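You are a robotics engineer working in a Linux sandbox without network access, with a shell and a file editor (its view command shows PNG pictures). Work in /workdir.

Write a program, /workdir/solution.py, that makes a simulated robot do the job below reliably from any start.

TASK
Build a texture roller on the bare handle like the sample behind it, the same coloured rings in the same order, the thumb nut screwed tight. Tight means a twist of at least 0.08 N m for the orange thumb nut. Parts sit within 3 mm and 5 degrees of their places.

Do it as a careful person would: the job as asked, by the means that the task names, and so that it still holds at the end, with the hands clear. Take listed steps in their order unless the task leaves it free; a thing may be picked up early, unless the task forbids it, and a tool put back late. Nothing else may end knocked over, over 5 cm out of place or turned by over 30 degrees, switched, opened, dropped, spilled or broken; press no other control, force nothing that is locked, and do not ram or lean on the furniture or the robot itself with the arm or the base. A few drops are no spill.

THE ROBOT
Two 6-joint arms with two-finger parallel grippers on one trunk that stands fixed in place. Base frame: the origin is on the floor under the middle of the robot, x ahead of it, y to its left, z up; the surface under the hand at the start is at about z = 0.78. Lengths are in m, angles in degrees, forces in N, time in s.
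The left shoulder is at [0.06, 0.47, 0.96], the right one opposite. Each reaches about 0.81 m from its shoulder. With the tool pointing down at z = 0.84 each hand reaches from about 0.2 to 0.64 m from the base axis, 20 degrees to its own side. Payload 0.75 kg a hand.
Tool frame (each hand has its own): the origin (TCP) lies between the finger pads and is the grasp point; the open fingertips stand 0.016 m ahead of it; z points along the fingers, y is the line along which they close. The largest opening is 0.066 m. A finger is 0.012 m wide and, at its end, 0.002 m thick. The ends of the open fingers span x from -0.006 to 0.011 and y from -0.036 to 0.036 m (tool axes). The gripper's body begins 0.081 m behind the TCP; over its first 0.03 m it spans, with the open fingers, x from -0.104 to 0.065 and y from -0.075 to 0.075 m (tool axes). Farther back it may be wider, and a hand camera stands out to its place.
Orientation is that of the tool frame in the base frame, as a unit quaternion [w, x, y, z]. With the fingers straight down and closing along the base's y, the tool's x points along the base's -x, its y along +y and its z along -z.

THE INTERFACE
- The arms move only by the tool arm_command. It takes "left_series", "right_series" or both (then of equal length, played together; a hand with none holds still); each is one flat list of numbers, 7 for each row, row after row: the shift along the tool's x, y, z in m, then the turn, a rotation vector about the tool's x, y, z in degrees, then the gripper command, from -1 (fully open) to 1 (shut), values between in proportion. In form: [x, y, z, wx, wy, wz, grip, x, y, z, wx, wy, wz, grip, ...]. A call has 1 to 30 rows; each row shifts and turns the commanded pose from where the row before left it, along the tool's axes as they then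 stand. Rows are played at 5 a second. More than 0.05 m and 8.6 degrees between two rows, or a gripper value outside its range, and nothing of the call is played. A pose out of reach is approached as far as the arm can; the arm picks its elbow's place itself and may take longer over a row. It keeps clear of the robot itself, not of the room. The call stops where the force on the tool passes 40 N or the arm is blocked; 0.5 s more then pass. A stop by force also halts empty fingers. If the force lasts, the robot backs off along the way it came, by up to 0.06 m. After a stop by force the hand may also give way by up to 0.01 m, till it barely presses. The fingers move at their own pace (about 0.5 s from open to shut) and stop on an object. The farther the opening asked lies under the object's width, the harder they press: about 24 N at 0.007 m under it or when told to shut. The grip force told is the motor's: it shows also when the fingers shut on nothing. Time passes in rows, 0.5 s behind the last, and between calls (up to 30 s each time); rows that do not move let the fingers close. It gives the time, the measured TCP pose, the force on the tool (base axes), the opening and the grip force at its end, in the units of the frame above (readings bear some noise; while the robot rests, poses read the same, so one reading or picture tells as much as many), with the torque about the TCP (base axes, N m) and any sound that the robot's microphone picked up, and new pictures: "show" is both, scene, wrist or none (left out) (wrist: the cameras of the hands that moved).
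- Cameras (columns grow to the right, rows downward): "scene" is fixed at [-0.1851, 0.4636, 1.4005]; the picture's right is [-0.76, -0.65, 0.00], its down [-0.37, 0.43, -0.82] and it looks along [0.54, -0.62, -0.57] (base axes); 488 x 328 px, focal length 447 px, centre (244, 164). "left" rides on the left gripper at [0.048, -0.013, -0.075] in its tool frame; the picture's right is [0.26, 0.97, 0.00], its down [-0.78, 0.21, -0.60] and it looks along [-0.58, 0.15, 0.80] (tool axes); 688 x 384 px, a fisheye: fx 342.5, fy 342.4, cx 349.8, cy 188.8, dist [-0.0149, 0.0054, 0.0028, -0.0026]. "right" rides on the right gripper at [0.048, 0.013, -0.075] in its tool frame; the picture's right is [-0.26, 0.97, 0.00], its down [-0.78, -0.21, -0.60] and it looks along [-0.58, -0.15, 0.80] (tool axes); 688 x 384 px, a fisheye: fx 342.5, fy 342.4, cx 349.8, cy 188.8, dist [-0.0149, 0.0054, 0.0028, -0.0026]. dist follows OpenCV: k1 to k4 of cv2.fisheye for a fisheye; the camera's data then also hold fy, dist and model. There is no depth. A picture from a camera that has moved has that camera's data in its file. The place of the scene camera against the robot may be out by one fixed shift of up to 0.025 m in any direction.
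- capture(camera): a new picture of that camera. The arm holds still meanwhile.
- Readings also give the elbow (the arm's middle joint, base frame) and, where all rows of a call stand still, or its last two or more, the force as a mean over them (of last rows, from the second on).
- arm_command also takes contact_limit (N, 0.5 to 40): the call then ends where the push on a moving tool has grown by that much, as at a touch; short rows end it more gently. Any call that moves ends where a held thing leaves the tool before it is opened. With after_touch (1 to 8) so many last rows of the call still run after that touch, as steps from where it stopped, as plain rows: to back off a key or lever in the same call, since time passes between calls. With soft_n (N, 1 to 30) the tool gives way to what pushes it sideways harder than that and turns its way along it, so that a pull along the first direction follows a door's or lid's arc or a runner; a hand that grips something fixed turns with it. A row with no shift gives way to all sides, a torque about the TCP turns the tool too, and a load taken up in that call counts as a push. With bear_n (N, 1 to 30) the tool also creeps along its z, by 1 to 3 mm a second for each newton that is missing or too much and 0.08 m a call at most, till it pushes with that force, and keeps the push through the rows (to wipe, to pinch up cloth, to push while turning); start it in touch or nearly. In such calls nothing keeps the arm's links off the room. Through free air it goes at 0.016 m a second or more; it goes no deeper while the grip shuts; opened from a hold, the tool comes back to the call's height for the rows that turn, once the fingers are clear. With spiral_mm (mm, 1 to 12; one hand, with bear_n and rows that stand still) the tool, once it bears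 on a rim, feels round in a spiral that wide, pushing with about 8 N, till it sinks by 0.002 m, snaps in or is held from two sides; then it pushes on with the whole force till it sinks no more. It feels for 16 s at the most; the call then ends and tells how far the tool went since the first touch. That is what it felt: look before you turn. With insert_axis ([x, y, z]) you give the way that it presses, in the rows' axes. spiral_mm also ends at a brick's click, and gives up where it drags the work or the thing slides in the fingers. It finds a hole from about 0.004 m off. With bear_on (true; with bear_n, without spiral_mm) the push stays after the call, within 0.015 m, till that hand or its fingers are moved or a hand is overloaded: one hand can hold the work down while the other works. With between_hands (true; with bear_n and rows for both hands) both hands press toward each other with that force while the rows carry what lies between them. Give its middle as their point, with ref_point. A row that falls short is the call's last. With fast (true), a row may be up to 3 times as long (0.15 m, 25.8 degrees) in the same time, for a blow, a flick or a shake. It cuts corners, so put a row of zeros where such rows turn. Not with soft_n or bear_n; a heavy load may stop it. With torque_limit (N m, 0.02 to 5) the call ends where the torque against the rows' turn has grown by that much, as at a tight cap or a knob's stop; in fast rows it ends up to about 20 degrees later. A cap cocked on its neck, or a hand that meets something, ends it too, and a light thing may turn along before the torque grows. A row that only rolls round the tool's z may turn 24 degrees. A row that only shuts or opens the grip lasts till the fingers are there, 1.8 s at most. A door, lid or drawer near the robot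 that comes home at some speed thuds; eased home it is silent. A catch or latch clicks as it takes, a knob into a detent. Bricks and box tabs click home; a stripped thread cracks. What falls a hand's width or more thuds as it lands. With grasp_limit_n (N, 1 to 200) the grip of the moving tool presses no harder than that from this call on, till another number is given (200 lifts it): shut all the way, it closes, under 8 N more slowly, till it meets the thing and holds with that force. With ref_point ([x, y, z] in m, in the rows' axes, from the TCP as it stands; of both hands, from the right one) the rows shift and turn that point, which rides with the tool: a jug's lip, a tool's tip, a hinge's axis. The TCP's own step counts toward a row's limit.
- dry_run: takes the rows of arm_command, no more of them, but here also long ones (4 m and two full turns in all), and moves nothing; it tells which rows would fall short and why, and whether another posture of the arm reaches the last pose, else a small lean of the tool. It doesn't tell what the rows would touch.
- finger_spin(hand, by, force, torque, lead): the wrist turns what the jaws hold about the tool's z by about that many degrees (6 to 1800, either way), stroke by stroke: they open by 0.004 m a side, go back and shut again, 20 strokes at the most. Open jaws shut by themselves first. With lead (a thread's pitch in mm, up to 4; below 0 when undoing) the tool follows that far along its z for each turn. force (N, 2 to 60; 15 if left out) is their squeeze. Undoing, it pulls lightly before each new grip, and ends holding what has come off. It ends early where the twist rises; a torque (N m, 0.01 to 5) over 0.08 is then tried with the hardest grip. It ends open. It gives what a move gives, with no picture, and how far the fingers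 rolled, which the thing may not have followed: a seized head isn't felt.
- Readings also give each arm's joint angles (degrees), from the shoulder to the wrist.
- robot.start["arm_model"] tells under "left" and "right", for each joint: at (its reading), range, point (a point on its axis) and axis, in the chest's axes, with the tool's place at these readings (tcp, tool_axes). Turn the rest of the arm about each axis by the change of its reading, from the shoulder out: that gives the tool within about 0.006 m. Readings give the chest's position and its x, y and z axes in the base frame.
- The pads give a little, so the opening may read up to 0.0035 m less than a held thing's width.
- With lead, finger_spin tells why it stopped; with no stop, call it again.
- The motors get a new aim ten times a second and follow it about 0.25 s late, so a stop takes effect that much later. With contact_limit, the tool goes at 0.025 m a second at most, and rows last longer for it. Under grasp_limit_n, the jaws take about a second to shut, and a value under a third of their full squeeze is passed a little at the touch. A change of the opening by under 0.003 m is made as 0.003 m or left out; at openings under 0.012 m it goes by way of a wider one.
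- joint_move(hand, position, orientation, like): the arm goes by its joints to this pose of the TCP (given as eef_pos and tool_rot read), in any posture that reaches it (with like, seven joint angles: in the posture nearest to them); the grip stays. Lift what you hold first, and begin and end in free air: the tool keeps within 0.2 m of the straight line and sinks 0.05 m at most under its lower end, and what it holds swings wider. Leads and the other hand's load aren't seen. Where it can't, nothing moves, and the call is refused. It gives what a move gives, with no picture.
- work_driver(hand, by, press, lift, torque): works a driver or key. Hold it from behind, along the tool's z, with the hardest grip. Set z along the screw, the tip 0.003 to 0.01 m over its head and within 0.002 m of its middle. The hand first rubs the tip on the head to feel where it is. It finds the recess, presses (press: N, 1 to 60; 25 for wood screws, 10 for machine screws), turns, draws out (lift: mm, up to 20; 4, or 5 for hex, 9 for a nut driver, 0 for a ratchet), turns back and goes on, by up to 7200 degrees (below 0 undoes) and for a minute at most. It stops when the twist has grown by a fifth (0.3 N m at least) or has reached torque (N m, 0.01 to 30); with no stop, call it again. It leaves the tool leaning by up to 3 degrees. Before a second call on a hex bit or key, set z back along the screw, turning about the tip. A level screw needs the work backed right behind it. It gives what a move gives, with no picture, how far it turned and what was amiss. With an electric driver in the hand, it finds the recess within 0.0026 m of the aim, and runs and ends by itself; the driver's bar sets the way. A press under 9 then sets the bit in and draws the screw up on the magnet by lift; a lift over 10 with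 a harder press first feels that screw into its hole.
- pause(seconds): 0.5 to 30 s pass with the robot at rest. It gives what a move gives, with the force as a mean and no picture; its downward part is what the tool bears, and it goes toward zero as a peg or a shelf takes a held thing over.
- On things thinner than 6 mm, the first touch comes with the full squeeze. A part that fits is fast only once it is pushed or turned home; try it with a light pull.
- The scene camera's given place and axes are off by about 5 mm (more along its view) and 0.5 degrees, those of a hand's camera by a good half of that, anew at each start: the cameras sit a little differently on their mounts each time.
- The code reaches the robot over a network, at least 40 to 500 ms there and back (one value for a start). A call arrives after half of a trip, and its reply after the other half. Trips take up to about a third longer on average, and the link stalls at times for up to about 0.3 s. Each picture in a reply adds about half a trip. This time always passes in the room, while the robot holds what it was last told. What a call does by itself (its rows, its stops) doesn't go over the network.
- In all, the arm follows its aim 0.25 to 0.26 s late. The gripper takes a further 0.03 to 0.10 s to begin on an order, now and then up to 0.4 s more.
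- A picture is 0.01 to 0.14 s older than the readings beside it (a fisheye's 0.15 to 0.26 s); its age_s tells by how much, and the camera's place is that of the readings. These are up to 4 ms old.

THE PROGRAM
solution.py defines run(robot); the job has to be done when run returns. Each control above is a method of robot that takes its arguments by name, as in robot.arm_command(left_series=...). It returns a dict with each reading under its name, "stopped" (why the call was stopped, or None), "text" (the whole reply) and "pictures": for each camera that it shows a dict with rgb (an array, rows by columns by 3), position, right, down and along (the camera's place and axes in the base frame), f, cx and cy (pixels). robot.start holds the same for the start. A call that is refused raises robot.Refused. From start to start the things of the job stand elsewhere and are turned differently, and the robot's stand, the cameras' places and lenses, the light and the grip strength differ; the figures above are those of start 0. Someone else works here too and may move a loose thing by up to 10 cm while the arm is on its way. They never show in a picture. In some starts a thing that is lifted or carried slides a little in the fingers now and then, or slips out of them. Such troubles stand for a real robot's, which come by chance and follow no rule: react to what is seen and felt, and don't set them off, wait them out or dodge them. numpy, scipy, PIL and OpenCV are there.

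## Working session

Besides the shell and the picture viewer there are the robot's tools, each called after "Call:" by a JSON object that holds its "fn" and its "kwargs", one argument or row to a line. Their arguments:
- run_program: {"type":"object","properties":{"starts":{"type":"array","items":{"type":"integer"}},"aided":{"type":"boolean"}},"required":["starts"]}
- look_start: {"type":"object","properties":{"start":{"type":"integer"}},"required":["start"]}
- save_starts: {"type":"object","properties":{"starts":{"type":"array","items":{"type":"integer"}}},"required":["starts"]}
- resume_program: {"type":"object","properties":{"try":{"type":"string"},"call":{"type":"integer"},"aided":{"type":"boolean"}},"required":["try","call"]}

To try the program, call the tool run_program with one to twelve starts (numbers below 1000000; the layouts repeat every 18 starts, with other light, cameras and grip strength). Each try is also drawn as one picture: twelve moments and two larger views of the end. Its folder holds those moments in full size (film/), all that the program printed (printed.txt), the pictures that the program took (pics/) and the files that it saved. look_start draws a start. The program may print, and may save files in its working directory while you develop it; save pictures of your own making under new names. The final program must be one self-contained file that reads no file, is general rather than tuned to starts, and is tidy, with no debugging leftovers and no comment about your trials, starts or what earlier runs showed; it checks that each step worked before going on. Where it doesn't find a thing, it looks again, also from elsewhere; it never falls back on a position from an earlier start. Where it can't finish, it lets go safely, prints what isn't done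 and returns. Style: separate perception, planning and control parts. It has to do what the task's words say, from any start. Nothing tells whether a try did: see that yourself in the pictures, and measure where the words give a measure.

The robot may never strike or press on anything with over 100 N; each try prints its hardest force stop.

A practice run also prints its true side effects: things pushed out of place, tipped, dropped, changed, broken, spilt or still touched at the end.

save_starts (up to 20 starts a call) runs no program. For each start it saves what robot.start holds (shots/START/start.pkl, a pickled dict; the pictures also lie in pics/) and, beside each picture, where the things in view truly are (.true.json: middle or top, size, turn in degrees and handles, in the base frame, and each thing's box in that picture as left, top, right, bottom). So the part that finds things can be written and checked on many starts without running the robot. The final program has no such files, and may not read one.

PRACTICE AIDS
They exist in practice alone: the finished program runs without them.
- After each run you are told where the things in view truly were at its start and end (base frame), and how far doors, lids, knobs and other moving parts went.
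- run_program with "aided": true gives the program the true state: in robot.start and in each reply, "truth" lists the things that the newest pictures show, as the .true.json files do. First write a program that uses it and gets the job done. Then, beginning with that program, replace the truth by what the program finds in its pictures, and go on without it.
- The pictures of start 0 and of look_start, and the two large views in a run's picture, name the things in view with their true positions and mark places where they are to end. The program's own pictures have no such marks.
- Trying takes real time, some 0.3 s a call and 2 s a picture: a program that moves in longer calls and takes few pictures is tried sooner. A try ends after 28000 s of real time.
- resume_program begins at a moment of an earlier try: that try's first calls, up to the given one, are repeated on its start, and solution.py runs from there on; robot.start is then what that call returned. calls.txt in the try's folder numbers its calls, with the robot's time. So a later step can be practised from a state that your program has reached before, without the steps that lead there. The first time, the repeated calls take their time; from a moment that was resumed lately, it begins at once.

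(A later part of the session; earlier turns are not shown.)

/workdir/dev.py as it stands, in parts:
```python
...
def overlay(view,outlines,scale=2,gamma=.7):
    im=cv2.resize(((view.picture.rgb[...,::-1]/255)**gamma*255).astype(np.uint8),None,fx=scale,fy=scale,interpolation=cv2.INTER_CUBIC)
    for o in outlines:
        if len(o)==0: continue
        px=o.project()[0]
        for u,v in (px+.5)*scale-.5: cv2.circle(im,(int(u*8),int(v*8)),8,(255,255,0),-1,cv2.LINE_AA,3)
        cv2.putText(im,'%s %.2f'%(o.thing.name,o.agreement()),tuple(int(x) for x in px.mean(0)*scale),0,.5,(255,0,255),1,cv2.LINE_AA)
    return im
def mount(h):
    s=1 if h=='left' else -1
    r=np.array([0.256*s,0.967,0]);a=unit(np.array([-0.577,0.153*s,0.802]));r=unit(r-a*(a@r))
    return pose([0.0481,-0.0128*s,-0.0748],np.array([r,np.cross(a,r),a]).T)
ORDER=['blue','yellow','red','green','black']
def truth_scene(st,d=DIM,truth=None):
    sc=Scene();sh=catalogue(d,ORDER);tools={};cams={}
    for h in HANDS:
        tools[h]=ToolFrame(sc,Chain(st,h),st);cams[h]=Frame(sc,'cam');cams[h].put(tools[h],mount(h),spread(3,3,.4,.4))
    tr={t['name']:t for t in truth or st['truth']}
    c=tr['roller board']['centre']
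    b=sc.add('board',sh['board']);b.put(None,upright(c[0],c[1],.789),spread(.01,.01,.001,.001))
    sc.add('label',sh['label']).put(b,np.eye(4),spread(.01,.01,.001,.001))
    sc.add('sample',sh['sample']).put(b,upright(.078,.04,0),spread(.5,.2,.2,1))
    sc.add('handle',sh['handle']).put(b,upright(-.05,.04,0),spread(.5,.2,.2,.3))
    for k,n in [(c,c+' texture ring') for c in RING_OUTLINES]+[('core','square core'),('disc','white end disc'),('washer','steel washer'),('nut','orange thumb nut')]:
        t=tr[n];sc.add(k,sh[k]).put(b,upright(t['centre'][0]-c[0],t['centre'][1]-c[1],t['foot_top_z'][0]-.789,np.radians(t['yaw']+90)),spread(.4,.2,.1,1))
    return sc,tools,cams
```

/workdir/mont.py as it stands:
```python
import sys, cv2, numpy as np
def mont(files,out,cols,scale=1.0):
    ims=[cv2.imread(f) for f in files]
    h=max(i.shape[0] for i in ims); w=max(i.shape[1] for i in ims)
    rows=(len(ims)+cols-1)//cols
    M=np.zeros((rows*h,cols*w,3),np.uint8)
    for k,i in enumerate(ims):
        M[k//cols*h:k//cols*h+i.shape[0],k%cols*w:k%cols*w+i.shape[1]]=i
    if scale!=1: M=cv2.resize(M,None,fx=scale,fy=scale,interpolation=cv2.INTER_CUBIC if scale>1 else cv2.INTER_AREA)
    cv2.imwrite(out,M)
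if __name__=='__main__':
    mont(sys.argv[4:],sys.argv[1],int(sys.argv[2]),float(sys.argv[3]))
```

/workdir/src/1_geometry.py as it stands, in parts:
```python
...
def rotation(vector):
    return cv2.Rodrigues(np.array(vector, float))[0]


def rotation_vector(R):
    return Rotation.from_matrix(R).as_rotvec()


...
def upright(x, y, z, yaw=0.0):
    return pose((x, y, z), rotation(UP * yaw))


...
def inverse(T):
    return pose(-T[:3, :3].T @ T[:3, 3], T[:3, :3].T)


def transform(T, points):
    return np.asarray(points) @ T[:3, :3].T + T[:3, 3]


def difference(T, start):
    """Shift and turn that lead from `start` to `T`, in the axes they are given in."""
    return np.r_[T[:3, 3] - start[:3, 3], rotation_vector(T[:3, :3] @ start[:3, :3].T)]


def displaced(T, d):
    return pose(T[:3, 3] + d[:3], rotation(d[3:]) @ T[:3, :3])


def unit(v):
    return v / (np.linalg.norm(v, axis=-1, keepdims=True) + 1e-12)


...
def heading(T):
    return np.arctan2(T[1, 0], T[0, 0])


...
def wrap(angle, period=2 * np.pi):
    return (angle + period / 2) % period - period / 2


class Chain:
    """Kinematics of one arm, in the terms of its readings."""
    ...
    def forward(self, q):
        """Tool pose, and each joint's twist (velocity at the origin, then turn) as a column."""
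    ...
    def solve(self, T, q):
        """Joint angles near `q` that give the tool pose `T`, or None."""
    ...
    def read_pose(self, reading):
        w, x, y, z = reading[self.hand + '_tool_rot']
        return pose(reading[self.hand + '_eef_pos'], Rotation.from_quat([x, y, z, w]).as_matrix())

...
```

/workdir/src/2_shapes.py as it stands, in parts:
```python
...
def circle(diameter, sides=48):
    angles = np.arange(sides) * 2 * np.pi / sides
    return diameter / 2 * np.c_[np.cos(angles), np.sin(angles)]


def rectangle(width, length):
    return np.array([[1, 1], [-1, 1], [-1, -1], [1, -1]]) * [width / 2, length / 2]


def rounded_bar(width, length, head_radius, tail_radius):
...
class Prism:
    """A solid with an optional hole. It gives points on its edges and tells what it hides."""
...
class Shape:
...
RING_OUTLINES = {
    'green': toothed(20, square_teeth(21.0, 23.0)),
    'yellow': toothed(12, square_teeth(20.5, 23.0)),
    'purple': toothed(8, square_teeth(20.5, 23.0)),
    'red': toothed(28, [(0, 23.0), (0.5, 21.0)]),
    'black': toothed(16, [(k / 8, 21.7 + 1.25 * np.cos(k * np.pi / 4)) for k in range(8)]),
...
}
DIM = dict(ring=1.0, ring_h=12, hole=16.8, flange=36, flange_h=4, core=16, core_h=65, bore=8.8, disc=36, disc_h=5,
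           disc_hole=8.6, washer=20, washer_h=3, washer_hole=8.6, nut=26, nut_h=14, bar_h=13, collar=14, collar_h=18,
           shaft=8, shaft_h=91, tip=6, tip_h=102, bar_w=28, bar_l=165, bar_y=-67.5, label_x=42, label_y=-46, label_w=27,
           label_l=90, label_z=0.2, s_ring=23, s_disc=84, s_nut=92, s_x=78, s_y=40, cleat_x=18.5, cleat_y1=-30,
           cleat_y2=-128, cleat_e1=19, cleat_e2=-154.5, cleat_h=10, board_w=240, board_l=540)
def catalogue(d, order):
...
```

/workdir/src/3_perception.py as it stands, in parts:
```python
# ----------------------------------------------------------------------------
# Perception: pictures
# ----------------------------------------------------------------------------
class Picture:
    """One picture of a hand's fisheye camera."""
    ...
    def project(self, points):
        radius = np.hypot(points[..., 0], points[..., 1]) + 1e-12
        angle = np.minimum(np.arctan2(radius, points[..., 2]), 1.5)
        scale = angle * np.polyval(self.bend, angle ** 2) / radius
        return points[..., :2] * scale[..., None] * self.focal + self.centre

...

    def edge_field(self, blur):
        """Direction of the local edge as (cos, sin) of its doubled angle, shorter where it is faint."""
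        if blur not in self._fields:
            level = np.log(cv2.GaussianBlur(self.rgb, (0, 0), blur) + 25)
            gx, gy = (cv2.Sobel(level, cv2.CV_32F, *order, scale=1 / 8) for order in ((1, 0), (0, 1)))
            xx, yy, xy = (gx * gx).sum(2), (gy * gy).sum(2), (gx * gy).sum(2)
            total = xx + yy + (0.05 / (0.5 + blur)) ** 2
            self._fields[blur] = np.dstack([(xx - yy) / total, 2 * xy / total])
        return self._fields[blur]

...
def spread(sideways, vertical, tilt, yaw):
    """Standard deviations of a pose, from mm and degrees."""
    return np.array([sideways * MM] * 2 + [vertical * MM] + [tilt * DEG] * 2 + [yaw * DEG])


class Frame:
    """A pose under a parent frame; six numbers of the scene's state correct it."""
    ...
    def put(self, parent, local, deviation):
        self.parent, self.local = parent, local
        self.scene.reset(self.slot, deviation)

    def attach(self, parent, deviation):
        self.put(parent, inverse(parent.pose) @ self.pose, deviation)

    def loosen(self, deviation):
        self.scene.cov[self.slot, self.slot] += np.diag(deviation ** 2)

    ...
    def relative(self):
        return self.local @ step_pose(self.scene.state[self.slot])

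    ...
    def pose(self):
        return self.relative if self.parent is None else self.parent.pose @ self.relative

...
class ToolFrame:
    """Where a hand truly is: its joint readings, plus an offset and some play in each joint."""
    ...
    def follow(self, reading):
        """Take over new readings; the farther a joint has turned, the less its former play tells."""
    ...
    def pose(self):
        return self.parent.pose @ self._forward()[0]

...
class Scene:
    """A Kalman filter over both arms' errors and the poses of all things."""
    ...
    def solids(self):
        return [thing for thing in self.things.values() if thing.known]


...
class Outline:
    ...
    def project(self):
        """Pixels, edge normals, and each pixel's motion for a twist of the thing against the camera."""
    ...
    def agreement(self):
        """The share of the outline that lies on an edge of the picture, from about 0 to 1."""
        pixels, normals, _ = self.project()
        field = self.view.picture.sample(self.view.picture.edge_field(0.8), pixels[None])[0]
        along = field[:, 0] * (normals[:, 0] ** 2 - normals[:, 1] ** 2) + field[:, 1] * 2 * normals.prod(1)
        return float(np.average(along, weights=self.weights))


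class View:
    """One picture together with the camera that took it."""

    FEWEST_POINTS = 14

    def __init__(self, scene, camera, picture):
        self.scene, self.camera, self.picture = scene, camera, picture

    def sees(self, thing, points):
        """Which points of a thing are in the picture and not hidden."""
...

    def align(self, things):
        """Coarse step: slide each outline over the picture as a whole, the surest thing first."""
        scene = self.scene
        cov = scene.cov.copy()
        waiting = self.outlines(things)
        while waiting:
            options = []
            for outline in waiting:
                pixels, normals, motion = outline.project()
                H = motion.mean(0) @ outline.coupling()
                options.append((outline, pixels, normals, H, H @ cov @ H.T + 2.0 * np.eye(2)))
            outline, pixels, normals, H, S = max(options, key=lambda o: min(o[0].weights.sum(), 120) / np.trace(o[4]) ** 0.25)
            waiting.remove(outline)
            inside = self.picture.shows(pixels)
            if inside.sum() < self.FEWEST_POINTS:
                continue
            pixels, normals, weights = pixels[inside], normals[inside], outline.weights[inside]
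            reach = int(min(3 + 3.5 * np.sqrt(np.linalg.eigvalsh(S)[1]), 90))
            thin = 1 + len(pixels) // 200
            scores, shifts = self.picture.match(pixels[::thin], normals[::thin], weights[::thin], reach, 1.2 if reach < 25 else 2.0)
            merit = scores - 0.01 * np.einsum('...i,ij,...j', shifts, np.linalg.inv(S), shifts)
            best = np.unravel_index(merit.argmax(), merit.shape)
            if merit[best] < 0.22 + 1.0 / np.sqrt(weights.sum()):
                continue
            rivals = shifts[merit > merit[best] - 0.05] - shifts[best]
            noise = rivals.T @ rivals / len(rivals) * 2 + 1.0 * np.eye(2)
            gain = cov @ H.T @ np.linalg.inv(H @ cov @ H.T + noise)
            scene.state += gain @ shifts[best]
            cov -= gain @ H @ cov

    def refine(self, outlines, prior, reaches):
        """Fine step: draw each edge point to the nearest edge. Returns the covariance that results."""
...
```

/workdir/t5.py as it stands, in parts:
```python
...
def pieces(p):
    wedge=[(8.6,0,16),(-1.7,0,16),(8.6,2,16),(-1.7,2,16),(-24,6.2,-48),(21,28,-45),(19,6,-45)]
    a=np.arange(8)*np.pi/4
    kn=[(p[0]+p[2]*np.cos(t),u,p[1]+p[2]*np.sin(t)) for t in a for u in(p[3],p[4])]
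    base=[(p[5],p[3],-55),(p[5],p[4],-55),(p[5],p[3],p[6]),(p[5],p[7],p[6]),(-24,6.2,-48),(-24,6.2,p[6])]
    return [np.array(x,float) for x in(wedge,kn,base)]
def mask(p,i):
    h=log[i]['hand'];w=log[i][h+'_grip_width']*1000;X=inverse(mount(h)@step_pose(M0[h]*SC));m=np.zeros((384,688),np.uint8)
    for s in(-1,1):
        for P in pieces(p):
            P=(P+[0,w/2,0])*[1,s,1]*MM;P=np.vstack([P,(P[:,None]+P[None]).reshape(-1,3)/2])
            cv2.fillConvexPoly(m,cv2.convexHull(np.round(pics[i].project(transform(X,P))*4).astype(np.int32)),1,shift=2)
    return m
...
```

View /workdir/v/a.png

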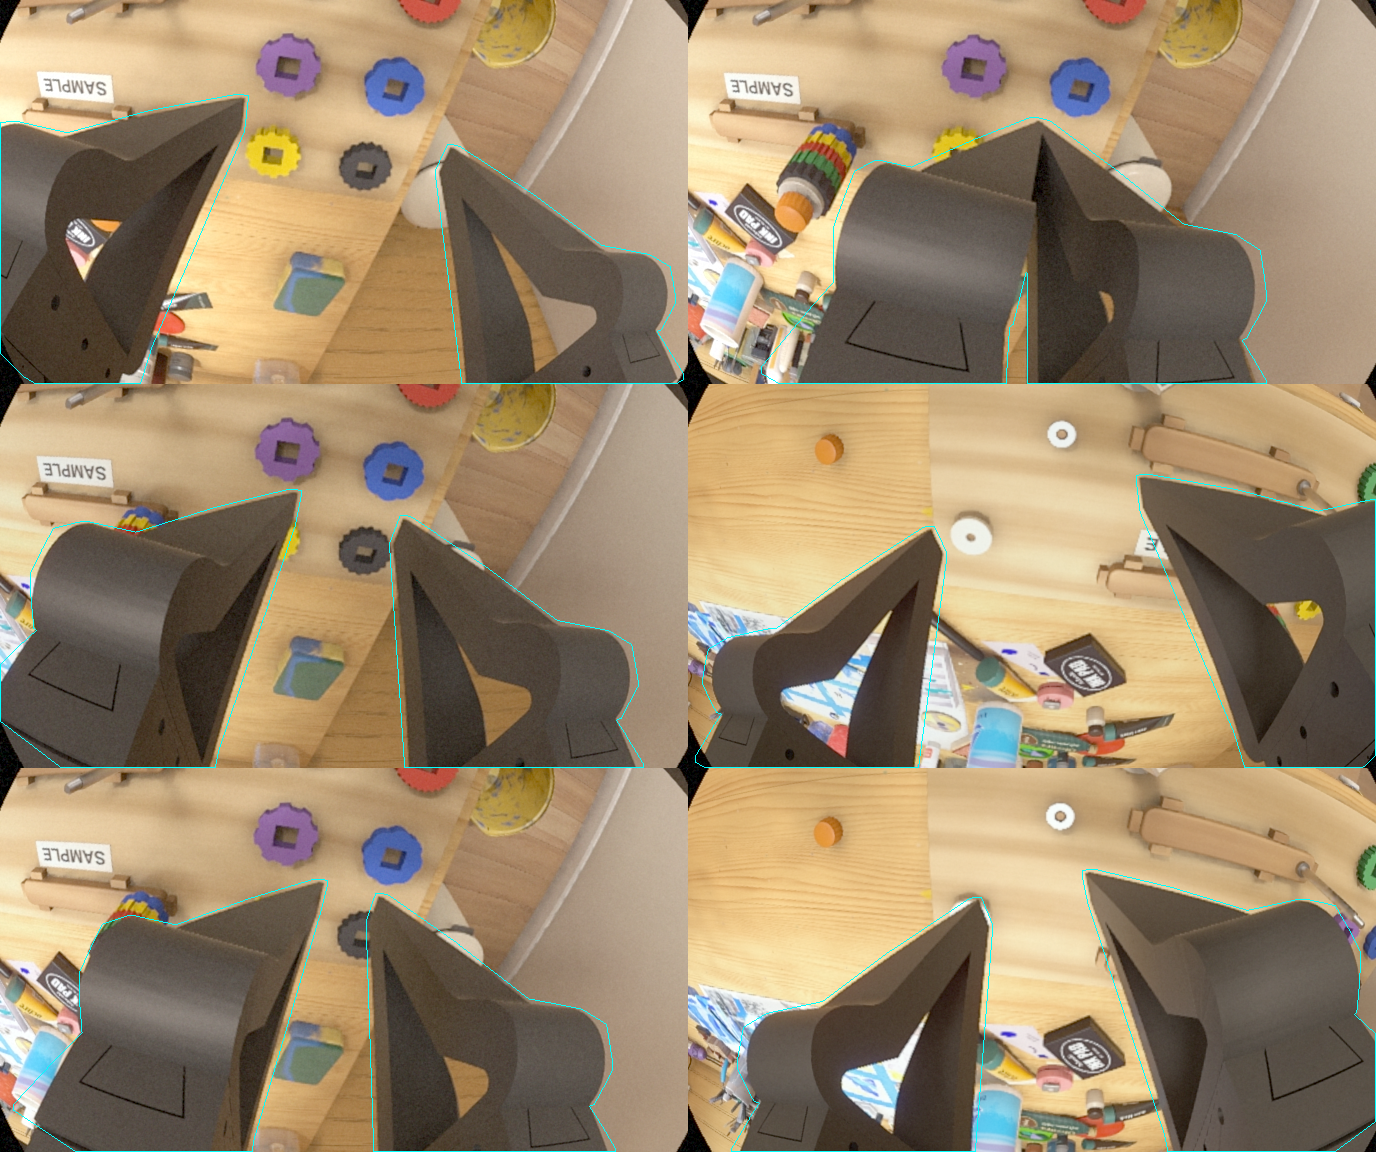

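```bash
cd /workdir && python3 - <<'E'
s=open('src/2_shapes.py').read()
a=s.index("DIM = dict(")
s=s[:a]+'''RING_HEIGHT = 12 * MM
RING_COUNT = 5


def ring_prism(colour, bottom=0.0, hole=rectangle(16.6, 16.6)):
    return Prism(RING_OUTLINES[colour], bottom, bottom + 12, hole, colour=colour, step=0.8)


def bar_prism(x=0.0, y=0.0):
    return Prism(rounded_bar(27.8, 164.5, 7, 13), 0, 13.2, at=(x, y - 67.7), step=2, weight=0.3)


def sample_shape(order):
    """The sample roller above its handle; plain rings stand in while their order is unread."""
    rings = [ring_prism(colour, 23 + 12.06 * k, None) for k, colour in enumerate(order)]
    return Shape((rings or [Prism(circle(44.5), 23, 83.3)]) + [
        Prism(circle(36), 83.5, 88.5, colour='white'), Prism(circle(26), 92, 105.4, colour='orange')])


def board_shape():
    cleats = []
    for x, y in (AXLE_SPOT, SAMPLE_SPOT):
        cleats += [(rectangle(7.5, 16), (x + side, y + along)) for side in (-18, 18) for along in (-30, -129)]
        cleats += [(rectangle(16, 8), (x, y + along)) for along in (18.9, -154.4)]
    return Shape([Prism(outline, 0, 9.6, at=at, step=1.5, weight=0.5) for outline, at in cleats] + [
        bar_prism(*SAMPLE_SPOT), Prism(rectangle(*BOARD_SIZE), -0.1, 0, step=4, weight=0.3)])


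BOARD_SIZE, BOARD_THICKNESS = (240, 540), 9
AXLE_SPOT, SAMPLE_SPOT = (-50, 40), (78, 40)
SHAPES = {colour: Shape([ring_prism(colour)]) for colour in RING_OUTLINES}
SHAPES.update(
    core=Shape([Prism(circle(36), 0, 4.1, rectangle(8.6, 8.6), colour='white'),
                Prism(rectangle(16, 16), 4.1, 65, rectangle(8.6, 8.6), colour='white')]),
    disc=Shape([Prism(circle(36), 0, 4.9, circle(8.2), colour='white', step=0.8)]),
    washer=Shape([Prism(circle(19.6), 0, 3, circle(8.6), step=0.6)]),
    nut=Shape([Prism(circle(26), 0, 13.6, colour='orange', step=0.8)]),
    handle=Shape([bar_prism(), Prism(circle(14), 13.2, 18.3), Prism(circle(8), 18.3, 92, weight=0.5),
                  Prism(circle(5.9), 92, 101, step=0.6)]),
    label=Shape([Prism(rectangle(26.3, 90.4), 0, 0.3, at=(41.9, -45.3))]),
    sample=sample_shape([]),
    board=board_shape())

# One finger as (tool x, distance from the plane of its tip, tool z): straight edges, and convex pieces.
FINGER_EDGES = np.array([[(7.3, 0, 16), (-0.4, 0, 16)], [(-1.9, 0.1, 14), (-13.9, 3.4, -20)],
                         [(9.1, 3.1, 13.5), (13.45, 12.25, -8)]]) * MM
FINGER_PIECES = [np.array(piece) * MM for piece in (
    [(8.6, 0, 16), (-1.7, 0, 16), (8.6, 2, 16), (-1.7, 2, 16), (-24, 6.2, -48), (21, 28, -45), (19, 6, -45)],
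    [(21 + x, u, z - 51) for x, z in circle(16.5, 8) for u in (6.7, 25.2)],
    [(19, 6.7, -55), (19, 25.2, -55), (19, 6.7, -71), (19, 30, -71), (-24, 6.2, -48), (-24, 6.2, -71)])]


def finger_points(points, side, opening):
    return (points + [0, opening / 2, 0]) * [1, side, 1]
'''
open('src/2_shapes.py','w').write(s)
s=open('src/3_perception.py').read()
s=s.replace('''    def edge_field(self, blur):''','''    def cover(self, points):
        """Leave out the convex area around some points given in the camera's frame."""
        between = (points[:, None] + points[None]).reshape(-1, 3) / 2
        hull = cv2.convexHull(np.round(self.project(between)).astype(np.int32))
        area = np.zeros(self.clear.shape, np.uint8)
        cv2.fillConvexPoly(area, hull, 1)
        cv2.polylines(area, [hull], True, 1, 6)
        self.clear &= area == 0

    def edge_field(self, blur):''')
s=s.replace('''class View:
''','''class FingerOutline(Outline):
    """The straight edges of one open finger."""

    def __init__(self, view, tool, side, opening):
        self.view, self.thing = view, tool
        points, directions = [], []
        for start, end in finger_points(FINGER_EDGES, side, opening):
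            count = 12 + int(np.linalg.norm(end - start) / (1.5 * MM))
            points.append(np.linspace(start, end, count))
            directions.append(np.tile(unit(end - start), (count, 1)))
        self.points, self.directions = np.vstack(points), np.vstack(directions)
        self.weights = np.ones(len(self.points))


class View:
''')
s=s.replace('''    def align(self, things):
        """Coarse step: slide each outline over the picture as a whole, the surest thing first."""
        scene = self.scene
        cov = scene.cov.copy()
        waiting = self.outlines(things)
''','''    def hide_fingers(self, opening):
        into = inverse(self.camera.relative)
        for side in (-1, 1):
            for piece in FINGER_PIECES:
                self.picture.cover(transform(into, finger_points(piece, side, opening)))

    def fit_fingers(self, opening):
        """Find how the camera sits on its mount from where the empty fingers show."""
        prior = self.scene.state.copy()
        outlines = [FingerOutline(self, self.camera.parent, side, opening) for side in (-1, 1)]
        self.align(outlines)
        cov = self.refine(outlines, prior, (6, 4, 3, 2, 2))
        if min(outline.agreement() for outline in outlines) < 0.7:
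            self.scene.state = prior
            return False
        self.scene.cov = cov
        return True

    def align(self, outlines):
        """Coarse step: slide each outline over the picture as a whole, the surest thing first."""
        scene = self.scene
        cov = scene.cov.copy()
        waiting = list(outlines)
''')
open('src/3_perception.py','w').write(s)
s=open('dev.py').read()
s=s.replace("def truth_scene(st,d=DIM,truth=None):\n    sc=Scene();sh=catalogue(d,ORDER);","def truth_scene(st,truth=None):\n    sc=Scene();sh=dict(SHAPES,sample=sample_shape(ORDER));")
s=s.replace("o.thing.name,","getattr(o.thing,'name',''),")
open('dev.py','w').write(s)
E
cat > t6.py <<'E'
from dev import *
SC=np.r_[[MM]*3,[DEG]*3];ims=[]
for k in range(18):
    st=pickle.load(open('shots/%d/start.pkl'%k,'rb'));sc=Scene();line=''
    for h in HANDS:
        tool=ToolFrame(sc,Chain(st,h),st);cam=Frame(sc,'cam');cam.put(tool,mount(h),spread(2.5,3.5,.35,.35))
        v=View(sc,cam,Picture(st['pictures'][h]));w=st[h+'_grip_width'];ok=v.fit_fingers(w)
        o=[FingerOutline(v,tool,s,w) for s in(-1,1)]
        line+='%s %s %s sd %s | '%(ok,sc.state[cam.slot]/SC,np.array([x.agreement() for x in o]),(np.sqrt(np.diag(sc.cov))[cam.slot]/SC)[:3])
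        ims.append(overlay(v,o,1)[50:300,150:560])
    print(k,line)
cv2.imwrite('v/a.png',np.vstack([np.hstack(ims[i:i+6]) for i in range(0,36,6)])[:,:,:])
E
python3 t6.py
```

```text
0 True [ 1.79 -0.41 -3.84  0.15  0.02 -0.01] [0.9  0.76] sd [0.39 0.35 0.13] | True [ 0.3   0.01 -2.09  0.02 -0.18  0.13] [0.98 0.97] sd [0.35 0.32 0.12] | 
1 True [ 1.34 -1.68  3.44  0.12 -0.02 -0.03] [0.93 0.78] sd [0.34 0.3  0.1 ] | True [ 1.85  1.15  1.94 -0.09 -0.06  0.35] [0.97 0.98] sd [0.32 0.3  0.11] | 
2 True [ 0.44 -1.22  3.29  0.18 -0.03 -0.16] [0.94 0.96] sd [0.34 0.3  0.11] | True [-0.89 -0.89  3.21 -0.1  -0.22 -0.13] [0.97 0.88] sd [0.33 0.3  0.1 ] | 
3 True [ 3.49  0.37 -4.14 -0.12 -0.06  0.07] [0.8  0.79] sd [0.38 0.35 0.13] | True [ 2.43 -2.07  0.85  0.09 -0.09  0.04] [0.97 0.96] sd [0.34 0.31 0.12] | 
4 True [ 1.06 -2.02 -0.83  0.07  0.11 -0.  ] [0.98 0.79] sd [0.38 0.32 0.12] | True [-0.37  0.9  -1.92 -0.16  0.18  0.17] [0.98 0.94] sd [0.35 0.32 0.12] | 
5 True [-1.96  1.    2.4  -0.17  0.01 -0.23] [0.88 0.97] sd [0.34 0.31 0.11] | True [ 1.91 -3.01  1.59  0.09  0.18  0.15] [0.97 0.93] sd [0.34 0.3  0.12] | 
6 True [-1.32 -1.35 -2.5   0.21  0.12  0.02] [0.93 0.89] sd [0.38 0.34 0.12] | True [-1.03  2.47  0.71  0.    0.02  0.01] [0.98 0.89] sd [0.33 0.31 0.11] | 
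7 True [1.3  0.13 0.85 0.1  0.01 0.15] [0.97 0.91] sd [0.34 0.31 0.11] | True [ 2.63  0.74  3.14 -0.09  0.3   0.11] [0.99 0.95] sd [0.32 0.29 0.11] | 
8 True [-1.88 -0.14 -3.15  0.13 -0.06  0.24] [0.92 0.77] sd [0.37 0.34 0.13] | True [ 2.04 -1.21  3.81  0.13  0.14  0.16] [0.99 0.95] sd [0.32 0.29 0.11] | 
9 True [ 0.36 -2.6   2.38 -0.1   0.06  0.22] [0.92 0.89] sd [0.36 0.31 0.11] | True [-0.49 -0.21  8.74 -0.16  0.1   0.21] [0.98 0.82] sd [0.31 0.26 0.1 ] | 
10 True [ 1.84 -1.55 -0.82  0.09  0.16 -0.05] [0.9  0.85] sd [0.36 0.32 0.12] | True [-0.93  0.89 -6.52  0.04  0.01 -0.18] [0.98 0.78] sd [0.4  0.36 0.13] | 
11 True [-0.35 -0.03 -4.29  0.22  0.09  0.14] [0.94 0.89] sd [0.37 0.34 0.12] | True [-2.99 -2.72  4.57 -0.05 -0.15 -0.21] [0.98 0.97] sd [0.33 0.29 0.1 ] | 
12 True [-0.89  1.06  1.56 -0.04  0.23 -0.14] [0.97 0.88] sd [0.33 0.3  0.11] | True [-0.04  0.7  -1.48  0.02 -0.09 -0.1 ] [0.99 0.94] sd [0.35 0.32 0.11] | 
13 True [-0.8  -0.62 -2.05  0.03  0.17  0.01] [0.95 0.89] sd [0.37 0.32 0.12] | True [-1.34 -0.16  0.38  0.02 -0.13 -0.02] [0.98 0.92] sd [0.35 0.31 0.12] | 
14 True [-2.92  3.18 -3.29  0.06 -0.08 -0.12] [0.95 0.94] sd [0.35 0.33 0.13] | True [ 0.27 -2.04 -2.37  0.04  0.22 -0.07] [0.98 0.93] sd [0.37 0.33 0.12] | 
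15 True [ 0.52 -2.2  -3.79  0.07  0.11 -0.31] [0.96 0.91] sd [0.38 0.34 0.12] | True [-1.36  0.7   1.66  0.11 -0.07 -0.26] [0.99 0.96] sd [0.33 0.3  0.11] | 
16 True [-0.2   0.48  6.93 -0.1  -0.06  0.  ] [0.86 0.97] sd [0.31 0.27 0.1 ] | True [-0.12  1.63  1.1  -0.18  0.01 -0.02] [0.98 0.98] sd [0.33 0.3  0.11] | 
17 True [-1.03  1.87  0.52 -0.09  0.11 -0.23] [0.9 0.9] sd [0.33 0.31 0.11] | True [-0.66 -0.77 -3.33 -0.08 -0.14 -0.25] [0.98 0.96] sd [0.37 0.33 0.12] | 
```

```bash
cd /workdir && cat > rig.py <<'E'
from dev import *
SC=np.r_[[MM]*3,[DEG]*3]
DOWN=np.diag([-1.,1,-1])
def tool(p,yaw=0,pitch=0): return pose(p,rotation(UP*yaw*DEG)@DOWN@rotation([0,pitch*DEG,0]))
class Rig:
    def __init__(s,robot,state=None):
        s.robot=robot;st=s.last=robot.start;s.n=0;s.log=[];s.g={h:-1 for h in HANDS};s.truth={}
        if state:
            s.sc,s.tools,s.cams,s.cmd,s.g=pickle.load(open(state,'rb'))
        else:
            s.sc,s.tools,s.cams=truth_scene(st)
            s.cmd={h:s.tools[h].chain.read_pose(st) for h in HANDS}
            for h in HANDS: View(s.sc,s.cams[h],Picture(st['pictures'][h])).fit_fingers(st[h+'_grip_width'])
        s.th=s.sc.things
    def keep(s,name):
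        pickle.dump((s.sc,s.tools,s.cams,s.cmd,s.g),open(name+'.pkl','wb'));print('KEEP',name,'time',s.last['time_s'])
    def took(s,r):
        s.last=r
        for h in HANDS: s.tools[h].follow(r)
        for t in r.get('truth') or []: s.truth[t['name']]=t
        return r
    def tr(s,name):
        t=[v for k,v in s.truth.items() if name in k][0];return '%s %s yaw %s tilt %s z %s'%(name,t['centre'],t['yaw'],t['tilt'],t['foot_top_z'])
    def rd(s,h): return s.tools[h].chain.read_pose(s.last)
    def toread(s,h,T):
        t=s.tools[h];q=t.chain.solve(inverse(t.parent.pose)@T,t.joints+t.error)
        return t.chain.forward(q-t.error)[0]
    def play(s,h,Ts,g=None,still=1,step=.03,**kw):
        if g is not None: s.g[h]=g
        rows=[];C=s.cmd[h]
        for T in Ts:
            d=difference(T,C);n=max(1,int(np.ceil(max(np.linalg.norm(d[:3])/step,np.linalg.norm(d[3:])/(8*DEG)))));C0=C
            for k in range(1,n+1):
                N=displaced(C0,d*k/n);D=inverse(C)@N;rows.append(np.r_[D[:3,3],rotation_vector(D[:3,:3])/DEG,s.g[h]]);C=N
        rows+=[np.r_[np.zeros(6),s.g[h]]]*still
        for k in range(0,len(rows),30):
            r=s.robot.arm_command(**{h+'_series':[float(x) for x in np.ravel(rows[k:k+30])]},**kw)
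            if r['stopped']: print('   stopped:',r['stopped'])
        s.cmd[h]=C
        s.log.append((h,C,{k:v for k,v in r.items() if k not in('pictures','truth')}))
        return s.took(r)
    def dither(s,C,amp=(.012,.008,.005,.003,.0015)):
        return [displaced(C,np.r_[np.array([.5,.5,1])*a*(-1)**k,0,0,0]) for k,a in enumerate(amp)]+[C]
    def go(s,h,T,g=None,fix=0,tol=.7*MM,**kw):
        r=s.play(h,[displaced(s.toread(h,T),np.r_[0,0,.002,0,0,0])],g,**kw)
        for k in range(fix):
            e=difference(s.toread(h,T),s.rd(h))
            if np.linalg.norm(e[:3]*[1,1,.4])<tol and np.linalg.norm(e[3:])<.5*DEG: break
            r=s.play(h,[displaced(s.cmd[h],e*.8)])
        return r
    def look(s,h,tag='',held=None,save=True):
        r=s.robot.capture(camera=h)
        for t in r.get('truth') or []: s.truth[t['name']]=t
        pic=Picture(r['pictures'][h]);v=View(s.sc,s.cams[h],pic);v.hide_fingers(s.last[h+'_grip_width'])
        prior=s.sc.state.copy();th=s.sc.solids();T0=s.cams[h].pose
        v.align(v.outlines(th))
        if np.abs(s.sc.state-prior).max()>.02: v.align(v.outlines(th))
        v.refine(v.outlines(th),prior,(4,3,3));o=v.outlines(th);s.sc.cov=v.refine(o,prior,(2,2,1.5))
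        s.n+=1
        if save: cv2.imwrite('o%03d_%s.jpg'%(s.n,tag),overlay(v,o))
        return o
    def state(s,h,tag=''):
        r=s.last
        print(tag,'tcp',s.tools[h].pose[:3,3]*1000,'cmd-read',difference(s.cmd[h],s.rd(h))/SC,'F',r[h+'_force'],'M',r[h+'_moment'],'w',r[h+'_grip_width'],r[h+'_finger_force'],'t',r['time_s'])
E
sed -i 's/spread(3,3,.4,.4)/spread(2,4,.3,.3)/; s#^for f in sorted.*#for f in sorted(glob.glob("/workdir/src/[1-3]_*.py")): exec(compile(open(f).read(),f,"exec"))#' dev.py
cat > solution.py <<'E'
import sys; sys.path.insert(0,'/workdir')
from rig import *
def run(robot):
    R=Rig(robot);th=R.th
    h='right'
    R.go('left',tool([.30,.26,1.0]))
    for p,y in (((.30,-.12,1.02),0),((.32,-.02,.95),60),((.33,-.04,.94),-40),((.27,-.15,.92),0)):
        R.go(h,tool(p,y));R.look(h,'cal')
    c=th['core'];yaw=wrap(heading(c.pose),np.pi/2)/DEG;print('core',c.pose[:3,3],yaw)
    G=tool(c.pose[:3,3]+[0,0,.065+.016-.018],yaw)@pose([-.0035,0,0])
    R.go(h,displaced(G,np.r_[0,0,.03,0,0,0]),fix=3);R.look(h,'hover');R.state(h)
    R.go(h,G,fix=3,g=-.2);R.look(h,'at');R.state(h,'at');print(difference(G,R.tools[h].pose)/SC)
    R.play(h,[],g=1,still=4);R.state(h,'shut')
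    c.attach(R.tools[h],spread(2,1,2,3))
    R.look(h,'shut');print('in hand',c.relative[:3,3]*1000,R.tr('core'))
    R.play(h,[displaced(R.cmd[h],np.r_[0,0,.12,0,0,0])]);c.loosen(spread(.5,.5,1,1));R.look(h,'up');print('in hand',c.relative[:3,3]*1000,c.relative[:3,2],R.tr('core'))
    A=th['handle'].pose
    def goal(z): return A@upright(0,0,z,heading(c.pose))@inverse(c.relative)
    R.go(h,goal(.125),fix=1);c.loosen(spread(.2,.2,.3,.3));R.look(h,'over')
    for k in range(3):
        R.go(h,goal(.107),fix=0) if k==0 else None
        for j in range(3):
            e=difference(R.toread(h,goal(.107)),R.rd(h));R.play(h,[displaced(R.cmd[h],e*.8)])
            print('  err',difference(c.pose,A@upright(0,0,.107,heading(c.pose)))/SC)
        c.loosen(spread(.1,.1,.1,.1));R.look(h,'al');A=th['handle'].pose
        print('seen',difference(c.pose,A@upright(0,0,.107,heading(c.pose)))/SC,R.tr('core'),R.tr('handle'))
    R.keep('a')
    for k in range(12):
        R.play(h,[displaced(R.cmd[h],np.r_[0,0,-.004,0,0,0])]);R.state(h,'down')
        c.loosen(spread(.3,.3,.3,.3));th['handle'].loosen(spread(.2,.01,.2,.1));R.look(h,'dn')
        print('   rel',(inverse(th['handle'].pose)@c.pose)[:3,3]*1000,c.pose[:2,2]/DEG,'hand',c.relative[:3,3]*1000,'handle',R.sc.state[th['handle'].slot]/SC,R.tr('core'))
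    print(R.last['text'][:1500])
    print(robot.dry_run(right_series=[0,0,-.01,0,0,0,1])['text'][:600])
E
```

```text
(no output)
```

Call:
{"fn": "run_program", "kwargs": {
  "starts": [0],
  "aided": true
}}

```text
start 0: the program ran to its end; ended at 60 s after 64 calls; force stops 0; side effects: tr core is still touched; picture: runs/006_start0/film.png
truly, at the start (base frame, m): square core middle [0.266, -0.146, 0.822], turned -45.0 degrees; blue texture ring middle [0.368, 0.203, 0.795], turned -90.0 degrees; yellow texture ring middle [0.446, 0.123, 0.795], turned -90.0 degrees; red texture ring middle [0.29, 0.203, 0.795], turned -90.0 degrees; green texture ring middle [0.29, 0.123, 0.795], turned -90.0 degrees; black texture ring middle [0.446, 0.203, 0.795], turned -90.0 degrees; white end disc middle [0.418, -0.257, 0.799], turned -90.0 degrees; steel washer middle [0.323, -0.193, 0.798], turned -90.0 degrees; orange thumb nut middle [0.349, -0.396, 0.787], turned -26.0 degrees; bare roller handle middle [0.318, -0.053, 0.84], turned -90.0 degrees; sample roller middle [0.446, -0.049, 0.842], turned -90.0 degrees; roller board middle [0.368, -0.025, 0.79], turned -90.0 degrees; purple texture ring middle [0.368, 0.123, 0.795], turned -90.0 degrees; black marker middle [0.553, -0.298, 0.788], turned -137.0 degrees; black ink pad lid middle [0.593, -0.124, 0.794], turned -138.0 degrees; black ink pad middle [0.593, -0.124, 0.787], turned -138.0 degrees
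truly, at the end (base frame, m): square core middle [0.321, 0.019, 0.914], turned -45.0 degrees; blue texture ring middle [0.368, 0.203, 0.795], turned -90.0 degrees; yellow texture ring middle [0.446, 0.123, 0.795], turned -90.0 degrees; red texture ring middle [0.29, 0.203, 0.795], turned -90.0 degrees; green texture ring middle [0.29, 0.123, 0.795], turned -90.0 degrees; black texture ring middle [0.446, 0.203, 0.795], turned -90.0 degrees; white end disc middle [0.418, -0.257, 0.799], turned -90.0 degrees; steel washer middle [0.323, -0.193, 0.798], turned -90.0 degrees; orange thumb nut middle [0.349, -0.396, 0.787], turned -26.0 degrees; bare roller handle middle [0.319, -0.051, 0.842], turned -90.0 degrees; sample roller middle [0.446, -0.049, 0.842], turned -90.0 degrees; roller board middle [0.368, -0.025, 0.79], turned -90.0 degrees; purple texture ring middle [0.368, 0.123, 0.795], turned -90.0 degrees; black ink pad lid middle [0.593, -0.124, 0.794], turned -138.0 degrees; black ink pad middle [0.593, -0.124, 0.787], turned -138.0 degrees; white paper scrap middle [0.604, -0.196, 0.78], its own corners [[0.57, -0.192, 0.78], [0.578, -0.256, 0.78], [0.633, -0.18, 0.78], [0.633, -0.153, 0.78]], 100% lying open
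18] handle [ 0.81  0.21 -0.2   0.16 -0.51  0.47] core [0.32, 0.016, 0.914] yaw -45.0 tilt 2 z [0.881, 0.948]
down tcp [322.87  14.13 942.49] cmd-read [-2.27 -2.04 -6.91 -0.14  0.66  0.07] F [3.2, 8.1, 13.2] M [-0.46, 0.16, 0.04] w 0.015 24.2 t 54.2
   rel [ 2.71  3.   93.76] [-0.51 -1.16] hand [ 3.85 -1.08 60.09] handle [ 0.93  0.27 -0.2   0.11 -0.6   0.5 ] core [0.32, 0.017, 0.914] yaw -45.0 tilt 1 z [0.881, 0.948]
down tcp [323.33  14.96 942.58] cmd-read [ -2.87  -3.04 -10.91  -0.51   0.69  -0.07] F [2.2, 5.1, 15.5] M [-0.56, 0.2, 0.04] w 0.015 24.1 t 55.6
   rel [ 3.07  3.66 93.72] [-0.22 -1.03] hand [ 3.83 -1.6  60.04] handle [ 0.96  0.36 -0.21  0.1  -0.69  0.55] core [0.32, 0.018, 0.914] yaw -45.0 tilt 1 z [0.881, 0.948]
down tcp [323.41  15.07 942.48] cmd-read [ -2.97  -3.14 -14.91  -0.78   0.92  -0.01] F [3.2, 4.2, 17.1] M [-0.53, 0.18, 0.04] w 0.015 24.4 t 57.1
   rel [ 3.22  3.99 93.83] [-0.26 -1.18] hand [ 3.81 -1.8  59.96] handle [ 0.99  0.4  -0.21  0.1  -0.77  0.58] core [0.321, 0.018, 0.914] yaw -45.0 tilt 1 z [0.881, 0.948]
down tcp [323.87  15.59 942.29] cmd-read [ -3.57  -3.54 -18.71  -1.31   1.14  -0.04] F [2.1, 3.8, 20.9] M [-0.54, 0.24, 0.05] w 0.0152 23.6 t 58.5
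   rel [ 3.36  4.59 93.63] [ 0.12 -1.05] hand [ 3.74 -2.57 59.94] handle [ 1.1   0.3  -0.21  0.09 -0.83  0.59] core [0.321, 0.019, 0.914] yaw -45.0 tilt 1 z [0.881, 0.948]
down tcp [323.91  16.63 941.58] cmd-read [ -3.77  -4.44 -22.01  -1.74   1.31   0.02] F [1.2, 3.0, 21.4] M [-0.55, 0.22, 0.06] w 0.0155 24.0 t 59.9
   rel [ 3.59  4.92 93.27] [ 0.61 -0.39] hand [ 3.31 -3.67 59.8 ] handle [ 1.09  0.32 -0.21  0.1  -0.91  0.59] core [0.321, 0.019, 0.914] yaw -45.0 tilt 1 z [0.881, 0.947]
time_s: 59.9
left_eef_pos: [0.2989, 0.2576, 1.0007]
left_tool_rot: [-0.003, -0.002, 1.0, -0.003]
left_force: [1.1, -0.7, 0.0]
left_moment: [0.0, -0.03, 0.02]
left_grip_width: 0.0659
left_finger_force: 0.1
left_joint angles: [41.3, -6.2, 0.0, 108.6, 0.5, 77.6, 41.4]
left_elbow: [0.0801, 0.452, 1.2648]
right_eef_pos: [0.3206, 0.0166, 0.9431]
right_tool_rot: [-0.029, 0.38, 0.923, 0.052]
right_force: [1.2, 3.0, 21.4]
right_moment: [-0.55, 0.22, 0.06]
right_grip_width: 0.0155
right_finger_force: 24.0
right_joint angles: [60.4, 38.4, 0.0, 54.7, 4.1, 81.4, 104.6]
right_elbow: [0.1749, -0.2669, 1.158]
right joints allow a turn about the tool's z of: [70.0, -280.0]
chest position: [-0.0002, -0.0001, 0.9601]
chest axes: [[1.0, 0.0, 0.0003], [0.0, 1.0, 0.0001], [-0.0003, -0.0001, 1.0]]
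every row is in reach
```

```bash
cd /workdir && cat runs/006_start0/printed.txt | cut -c1-260 | head -52; ls runs/006_start0; cd runs/006_start0; python3 ../../mont.py ../../v/a.png 2 0.68 o006*.jpg o007*.jpg o010*.jpg o012*.jpg o016*.jpg o024*.jpg
```

```text
core [ 0.27 -0.15  0.79] -44.87182355711501
 tcp [ 268.4  -148.87  880.71] cmd-read [-2.3  -1.04 -2.01  0.06  0.32  0.24] F [1.1, 2.2, 3.0] M [-0.14, 0.2, -0.01] w 0.0659 0.1 t 19.4
at tcp [ 267.24 -150.2   849.79] cmd-read [-2.34  0.77 -0.02  0.35  0.41  0.24] F [-1.3, -2.0, -0.9] M [0.24, -0.08, -0.12] w 0.04 0.0 t 23.9
[1.46 1.76 2.23 0.35 0.01 0.11]
shut tcp [ 266.7  -150.08  849.99] cmd-read [-1.84  0.67 -0.22  0.27  0.2   0.34] F [-2.2, -2.9, 0.3] M [0.17, -0.21, 0.02] w 0.015 23.9 t 25.9
in hand [ 3.81 -0.25 60.65] core [0.264, -0.148, 0.822] yaw -45.0 tilt 0 z [0.789, 0.855]
in hand [ 3.85 -0.26 60.51] [-0.  0. -1.] core [0.265, -0.152, 0.932] yaw -46.0 tilt 2 z [0.899, 0.966]
  err [-0.16 -1.61 -4.7  -0.81  0.26 -0.15]
  err [ 0.18 -0.98 -4.38 -0.64  0.16 -0.15]
  err [ 0.35  2.23 -2.47  0.22  0.04 -0.15]
seen [ 0.6   2.06 -2.3   0.13  0.07 -0.16] core [0.319, 0.016, 0.926] yaw -46.0 tilt 1 z [0.893, 0.959] handle [0.318, -0.053, 0.84] yaw -90.0 tilt 0 z [0.789, 0.891]
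  err [ 0.66  1.89 -1.16  0.19  0.03 -0.16]
  err [-0.27  0.26  0.56  0.11  0.08 -0.16]
  err [-0.49 -0.89  0.94 -0.12  0.09 -0.16]
seen [-0.47 -0.74  1.12 -0.1   0.09 -0.16] core [0.318, 0.014, 0.929] yaw -46.0 tilt 0 z [0.896, 0.962] handle [0.318, -0.053, 0.84] yaw -90.0 tilt 0 z [0.789, 0.891]
  err [-0.44 -0.77  1.57 -0.07  0.06 -0.16]
  err [-0.28 -0.52  1.66 -0.02  0.03 -0.16]
  err [ 1.8   0.69  0.04  0.24 -0.44 -0.16]
seen [ 1.68  0.7   0.37  0.26 -0.41 -0.16] core [0.319, 0.015, 0.928] yaw -45.0 tilt 1 z [0.895, 0.961] handle [0.318, -0.053, 0.84] yaw -90.0 tilt 0 z [0.789, 0.891]
KEEP a time 42.8
down tcp [321.58  11.85 950.99] cmd-read [-1.37  0.16 12.59  1.32 -0.32  0.11] F [8.0, 15.7, 2.0] M [-0.19, 0.16, 0.02] w 0.015 24.2 t 44.2
   rel [  1.19   0.01 101.96] [-0.4  -0.26] hand [ 3.88 -0.25 60.21] handle [ 0.2   0.15 -0.19  0.14 -0.09  0.22] core [0.319, 0.014, 0.922] yaw -45.0 tilt 1 z [0.89, 0.955]
down tcp [322.08  12.8  948.58] cmd-read [-1.87 -0.84 10.89  1.25 -0.17  0.11] F [6.9, 12.2, 2.2] M [-0.17, 0.22, 0.02] w 0.015 24.2 t 45.6
   rel [ 1.74  1.21 99.5 ] [-0.56 -0.51] hand [ 3.89 -0.24 60.21] handle [ 0.37  0.14 -0.19  0.15 -0.11  0.31] core [0.32, 0.015, 0.92] yaw -45.0 tilt 1 z [0.887, 0.953]
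down tcp [321.7   12.19 943.83] cmd-read [-1.37 -0.24 11.59  1.36 -0.22  0.11] F [5.6, 9.0, 1.0] M [-0.09, 0.13, 0.0] w 0.015 24.3 t 47.1
   rel [ 1.34  0.37 95.02] [-0.49 -0.31] hand [ 3.88 -0.22 60.16] handle [ 0.5   0.2  -0.2   0.14 -0.17  0.38] core [0.319, 0.015, 0.916] yaw -45.0 tilt 1 z [0.883, 0.949]
down tcp [322.13  12.38 942.63] cmd-read [-1.67 -0.44  8.89  1.25 -0.17  0.11] F [6.7, 12.8, 2.0] M [-0.16, 0.19, -0.01] w 0.015 23.5 t 48.6
   rel [ 1.58  0.8  93.67] [-0.55 -0.44] hand [ 3.89 -0.23 60.13] handle [ 0.62  0.21 -0.2   0.15 -0.24  0.42] core [0.319, 0.015, 0.914] yaw -45.0 tilt 1 z [0.881, 0.947]
down tcp [322.23  12.92 942.41] cmd-read [-1.87 -0.94  5.09  0.94 -0.04  0.13] F [7.2, 13.5, 6.0] M [-0.29, 0.2, -0.01] w 0.015 24.1 t 50.0
   rel [ 2.11  1.51 93.48] [-0.66 -0.65] hand [ 3.87 -0.25 60.16] handle [ 0.65  0.2  -0.2   0.17 -0.35  0.46] core [0.32, 0.015, 0.914] yaw -45.0 tilt 1 z [0.881, 0.947]
down tcp [322.51  13.55 942.57] cmd-read [-2.07 -1.54  0.89  0.55  0.24  0.04] F [4.9, 8.5, 6.3] M [-0.22, 0.03, 0.0] w 0.015 24.2 t 51.4
   rel [ 2.63  2.58 93.76] [-0.86 -1.08] hand [ 3.86 -0.27 60.18] handle [ 0.76  0.22 -0.2   0.16 -0.42  0.47] core [0.32, 0.016, 0.914] yaw -45.0 tilt 2 z [0.881, 0.948]
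down tcp [322.49  13.53 942.51] cmd-read [-1.97 -1.44 -3.01  0.24  0.38  0.01] F [5.1, 9.4, 12.3] M [-0.44, 0.1, 0.05] w 0.015 24.2 t 52.8
   rel [ 2.68  2.72 93.79] [-0.85 -1.31] hand [ 3.87 -0.39 60.18] handle [ 0.81  0.21 -0.2   0.16 -0.51  0.47] core [0.32, 0.016, 0.914] yaw -45.0 tilt 2 z [0.881, 0.948]
down tcp [322.87  14.13 942.49] cmd-read [-2.27 -2.04 -6.91 -0.14  0.66  0.07] F [3.2, 8.1, 13.2] M [-0.46, 0.16, 0.04] w 0.015 24.2 t 54.2
   rel [ 2.71  3.   93.76] [-0.51 -1.16] hand [ 3.85 -1.08 60.09] handle [ 0.93  0.27 -0.2   0.11 -0.6   0.5 ] core [0.32, 0.017, 0.914] yaw -45.0 tilt 1 z [0.881, 0.948]
down tcp [323.33  14.96 942.58] cmd-read [ -2.87  -3.04 -10.91  -0.51   0.69  -0.07] F [2.2, 5.1, 15.5] M [-0.56, 0.2, 0.04] w 0.015 24.1 t 55.6
   rel [ 3.07  3.66 93.72] [-0.22 -1.03] hand [ 3.83 -1.6  60.04] handle [ 0.96  0.36 -0.21  0.1  -0.69  0.55] core [0.32, 0.018, 0.914] yaw -45.0 tilt 1 z [0.881, 0.948]
down tcp [323.41  15.07 942.48] cmd-read [ -2.97  -3.14 -14.91  -0.78   0.92  -0.01] F [3.2, 4.2, 17.1] M [-0.53, 0.18, 0.04] w 0.015 24.4 t 57.1
   rel [ 3.22  3.99 93.83] [-0.26 -1.18] hand [ 3.81 -1.8  59.96] handle [ 0.99  0.4  -0.21  0.1  -0.77  0.58] core [0.321, 0.018, 0.914] yaw -45.0 tilt 1 z [0.881, 0.948]
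down tcp [323.87  15.59 942.29] cmd-read [ -3.57  -3.54 -18.71  -1.31   1.14  -0.04] F [2.1, 3.8, 20.9] M [-0.54, 0.24, 0.05] w 0.0152 23.6 t 58.5
   rel [ 3.36  4.59 93.63] [ 0.12 -1.05] hand [ 3.74 -2.57 59.94] handle [ 1.1   0.3  -0.21  0.09 -0.83  0.59] core [0.321, 0.019, 0.914] yaw -45.0 tilt 1 z [0.881, 0.948]
down tcp [323.91  16.63 941.58] cmd-read [ -3.77  -4.44 -22.01  -1.74   1.31   0.02] F [1.2, 3.0, 21.4] M [-0.55, 0.22, 0.06] w 0.0155 24.0 t 59.9
   rel [ 3.59  4.92 93.27] [ 0.61 -0.39] hand [ 3.31 -3.67 59.8 ] handle [ 1.09  0.32 -0.21  0.1  -0.91  0.59] core [0.321, 0.019, 0.914] yaw -45.0 tilt 1 z [0.881, 0.947]
time_s: 59.9
left_eef_pos: [0.2989, 0.2576, 1.0007]
left_tool_rot: [-0.003, -0.002, 1.0, -0.003]
left_force: [1.1, -0.7, 0.0]
left_moment: [0.0, -0.03, 0.02]
left_grip_width: 0.0659
left_finger_force: 0.1
left_joint angles: [41.3, -6.2, 0.0, 108.6, 0.5, 77.6, 41.4]
a.pkl
calls.txt
film
film.png
o001_cal.jpg
o002_cal.jpg
o003_cal.jpg
o004_cal.jpg
o005_hover.jpg
o006_at.jpg
o007_shut.jpg
o008_up.jpg
o009_over.jpg
o010_al.jpg
o011_al.jpg
o012_al.jpg
o013_dn.jpg
o014_dn.jpg
o015_dn.jpg
o016_dn.jpg
o017_dn.jpg
o018_dn.jpg
o019_dn.jpg
o020_dn.jpg
o021_dn.jpg
o022_dn.jpg
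o023_dn.jpg
o024_dn.jpg
pics
printed.txt
solution.py
```

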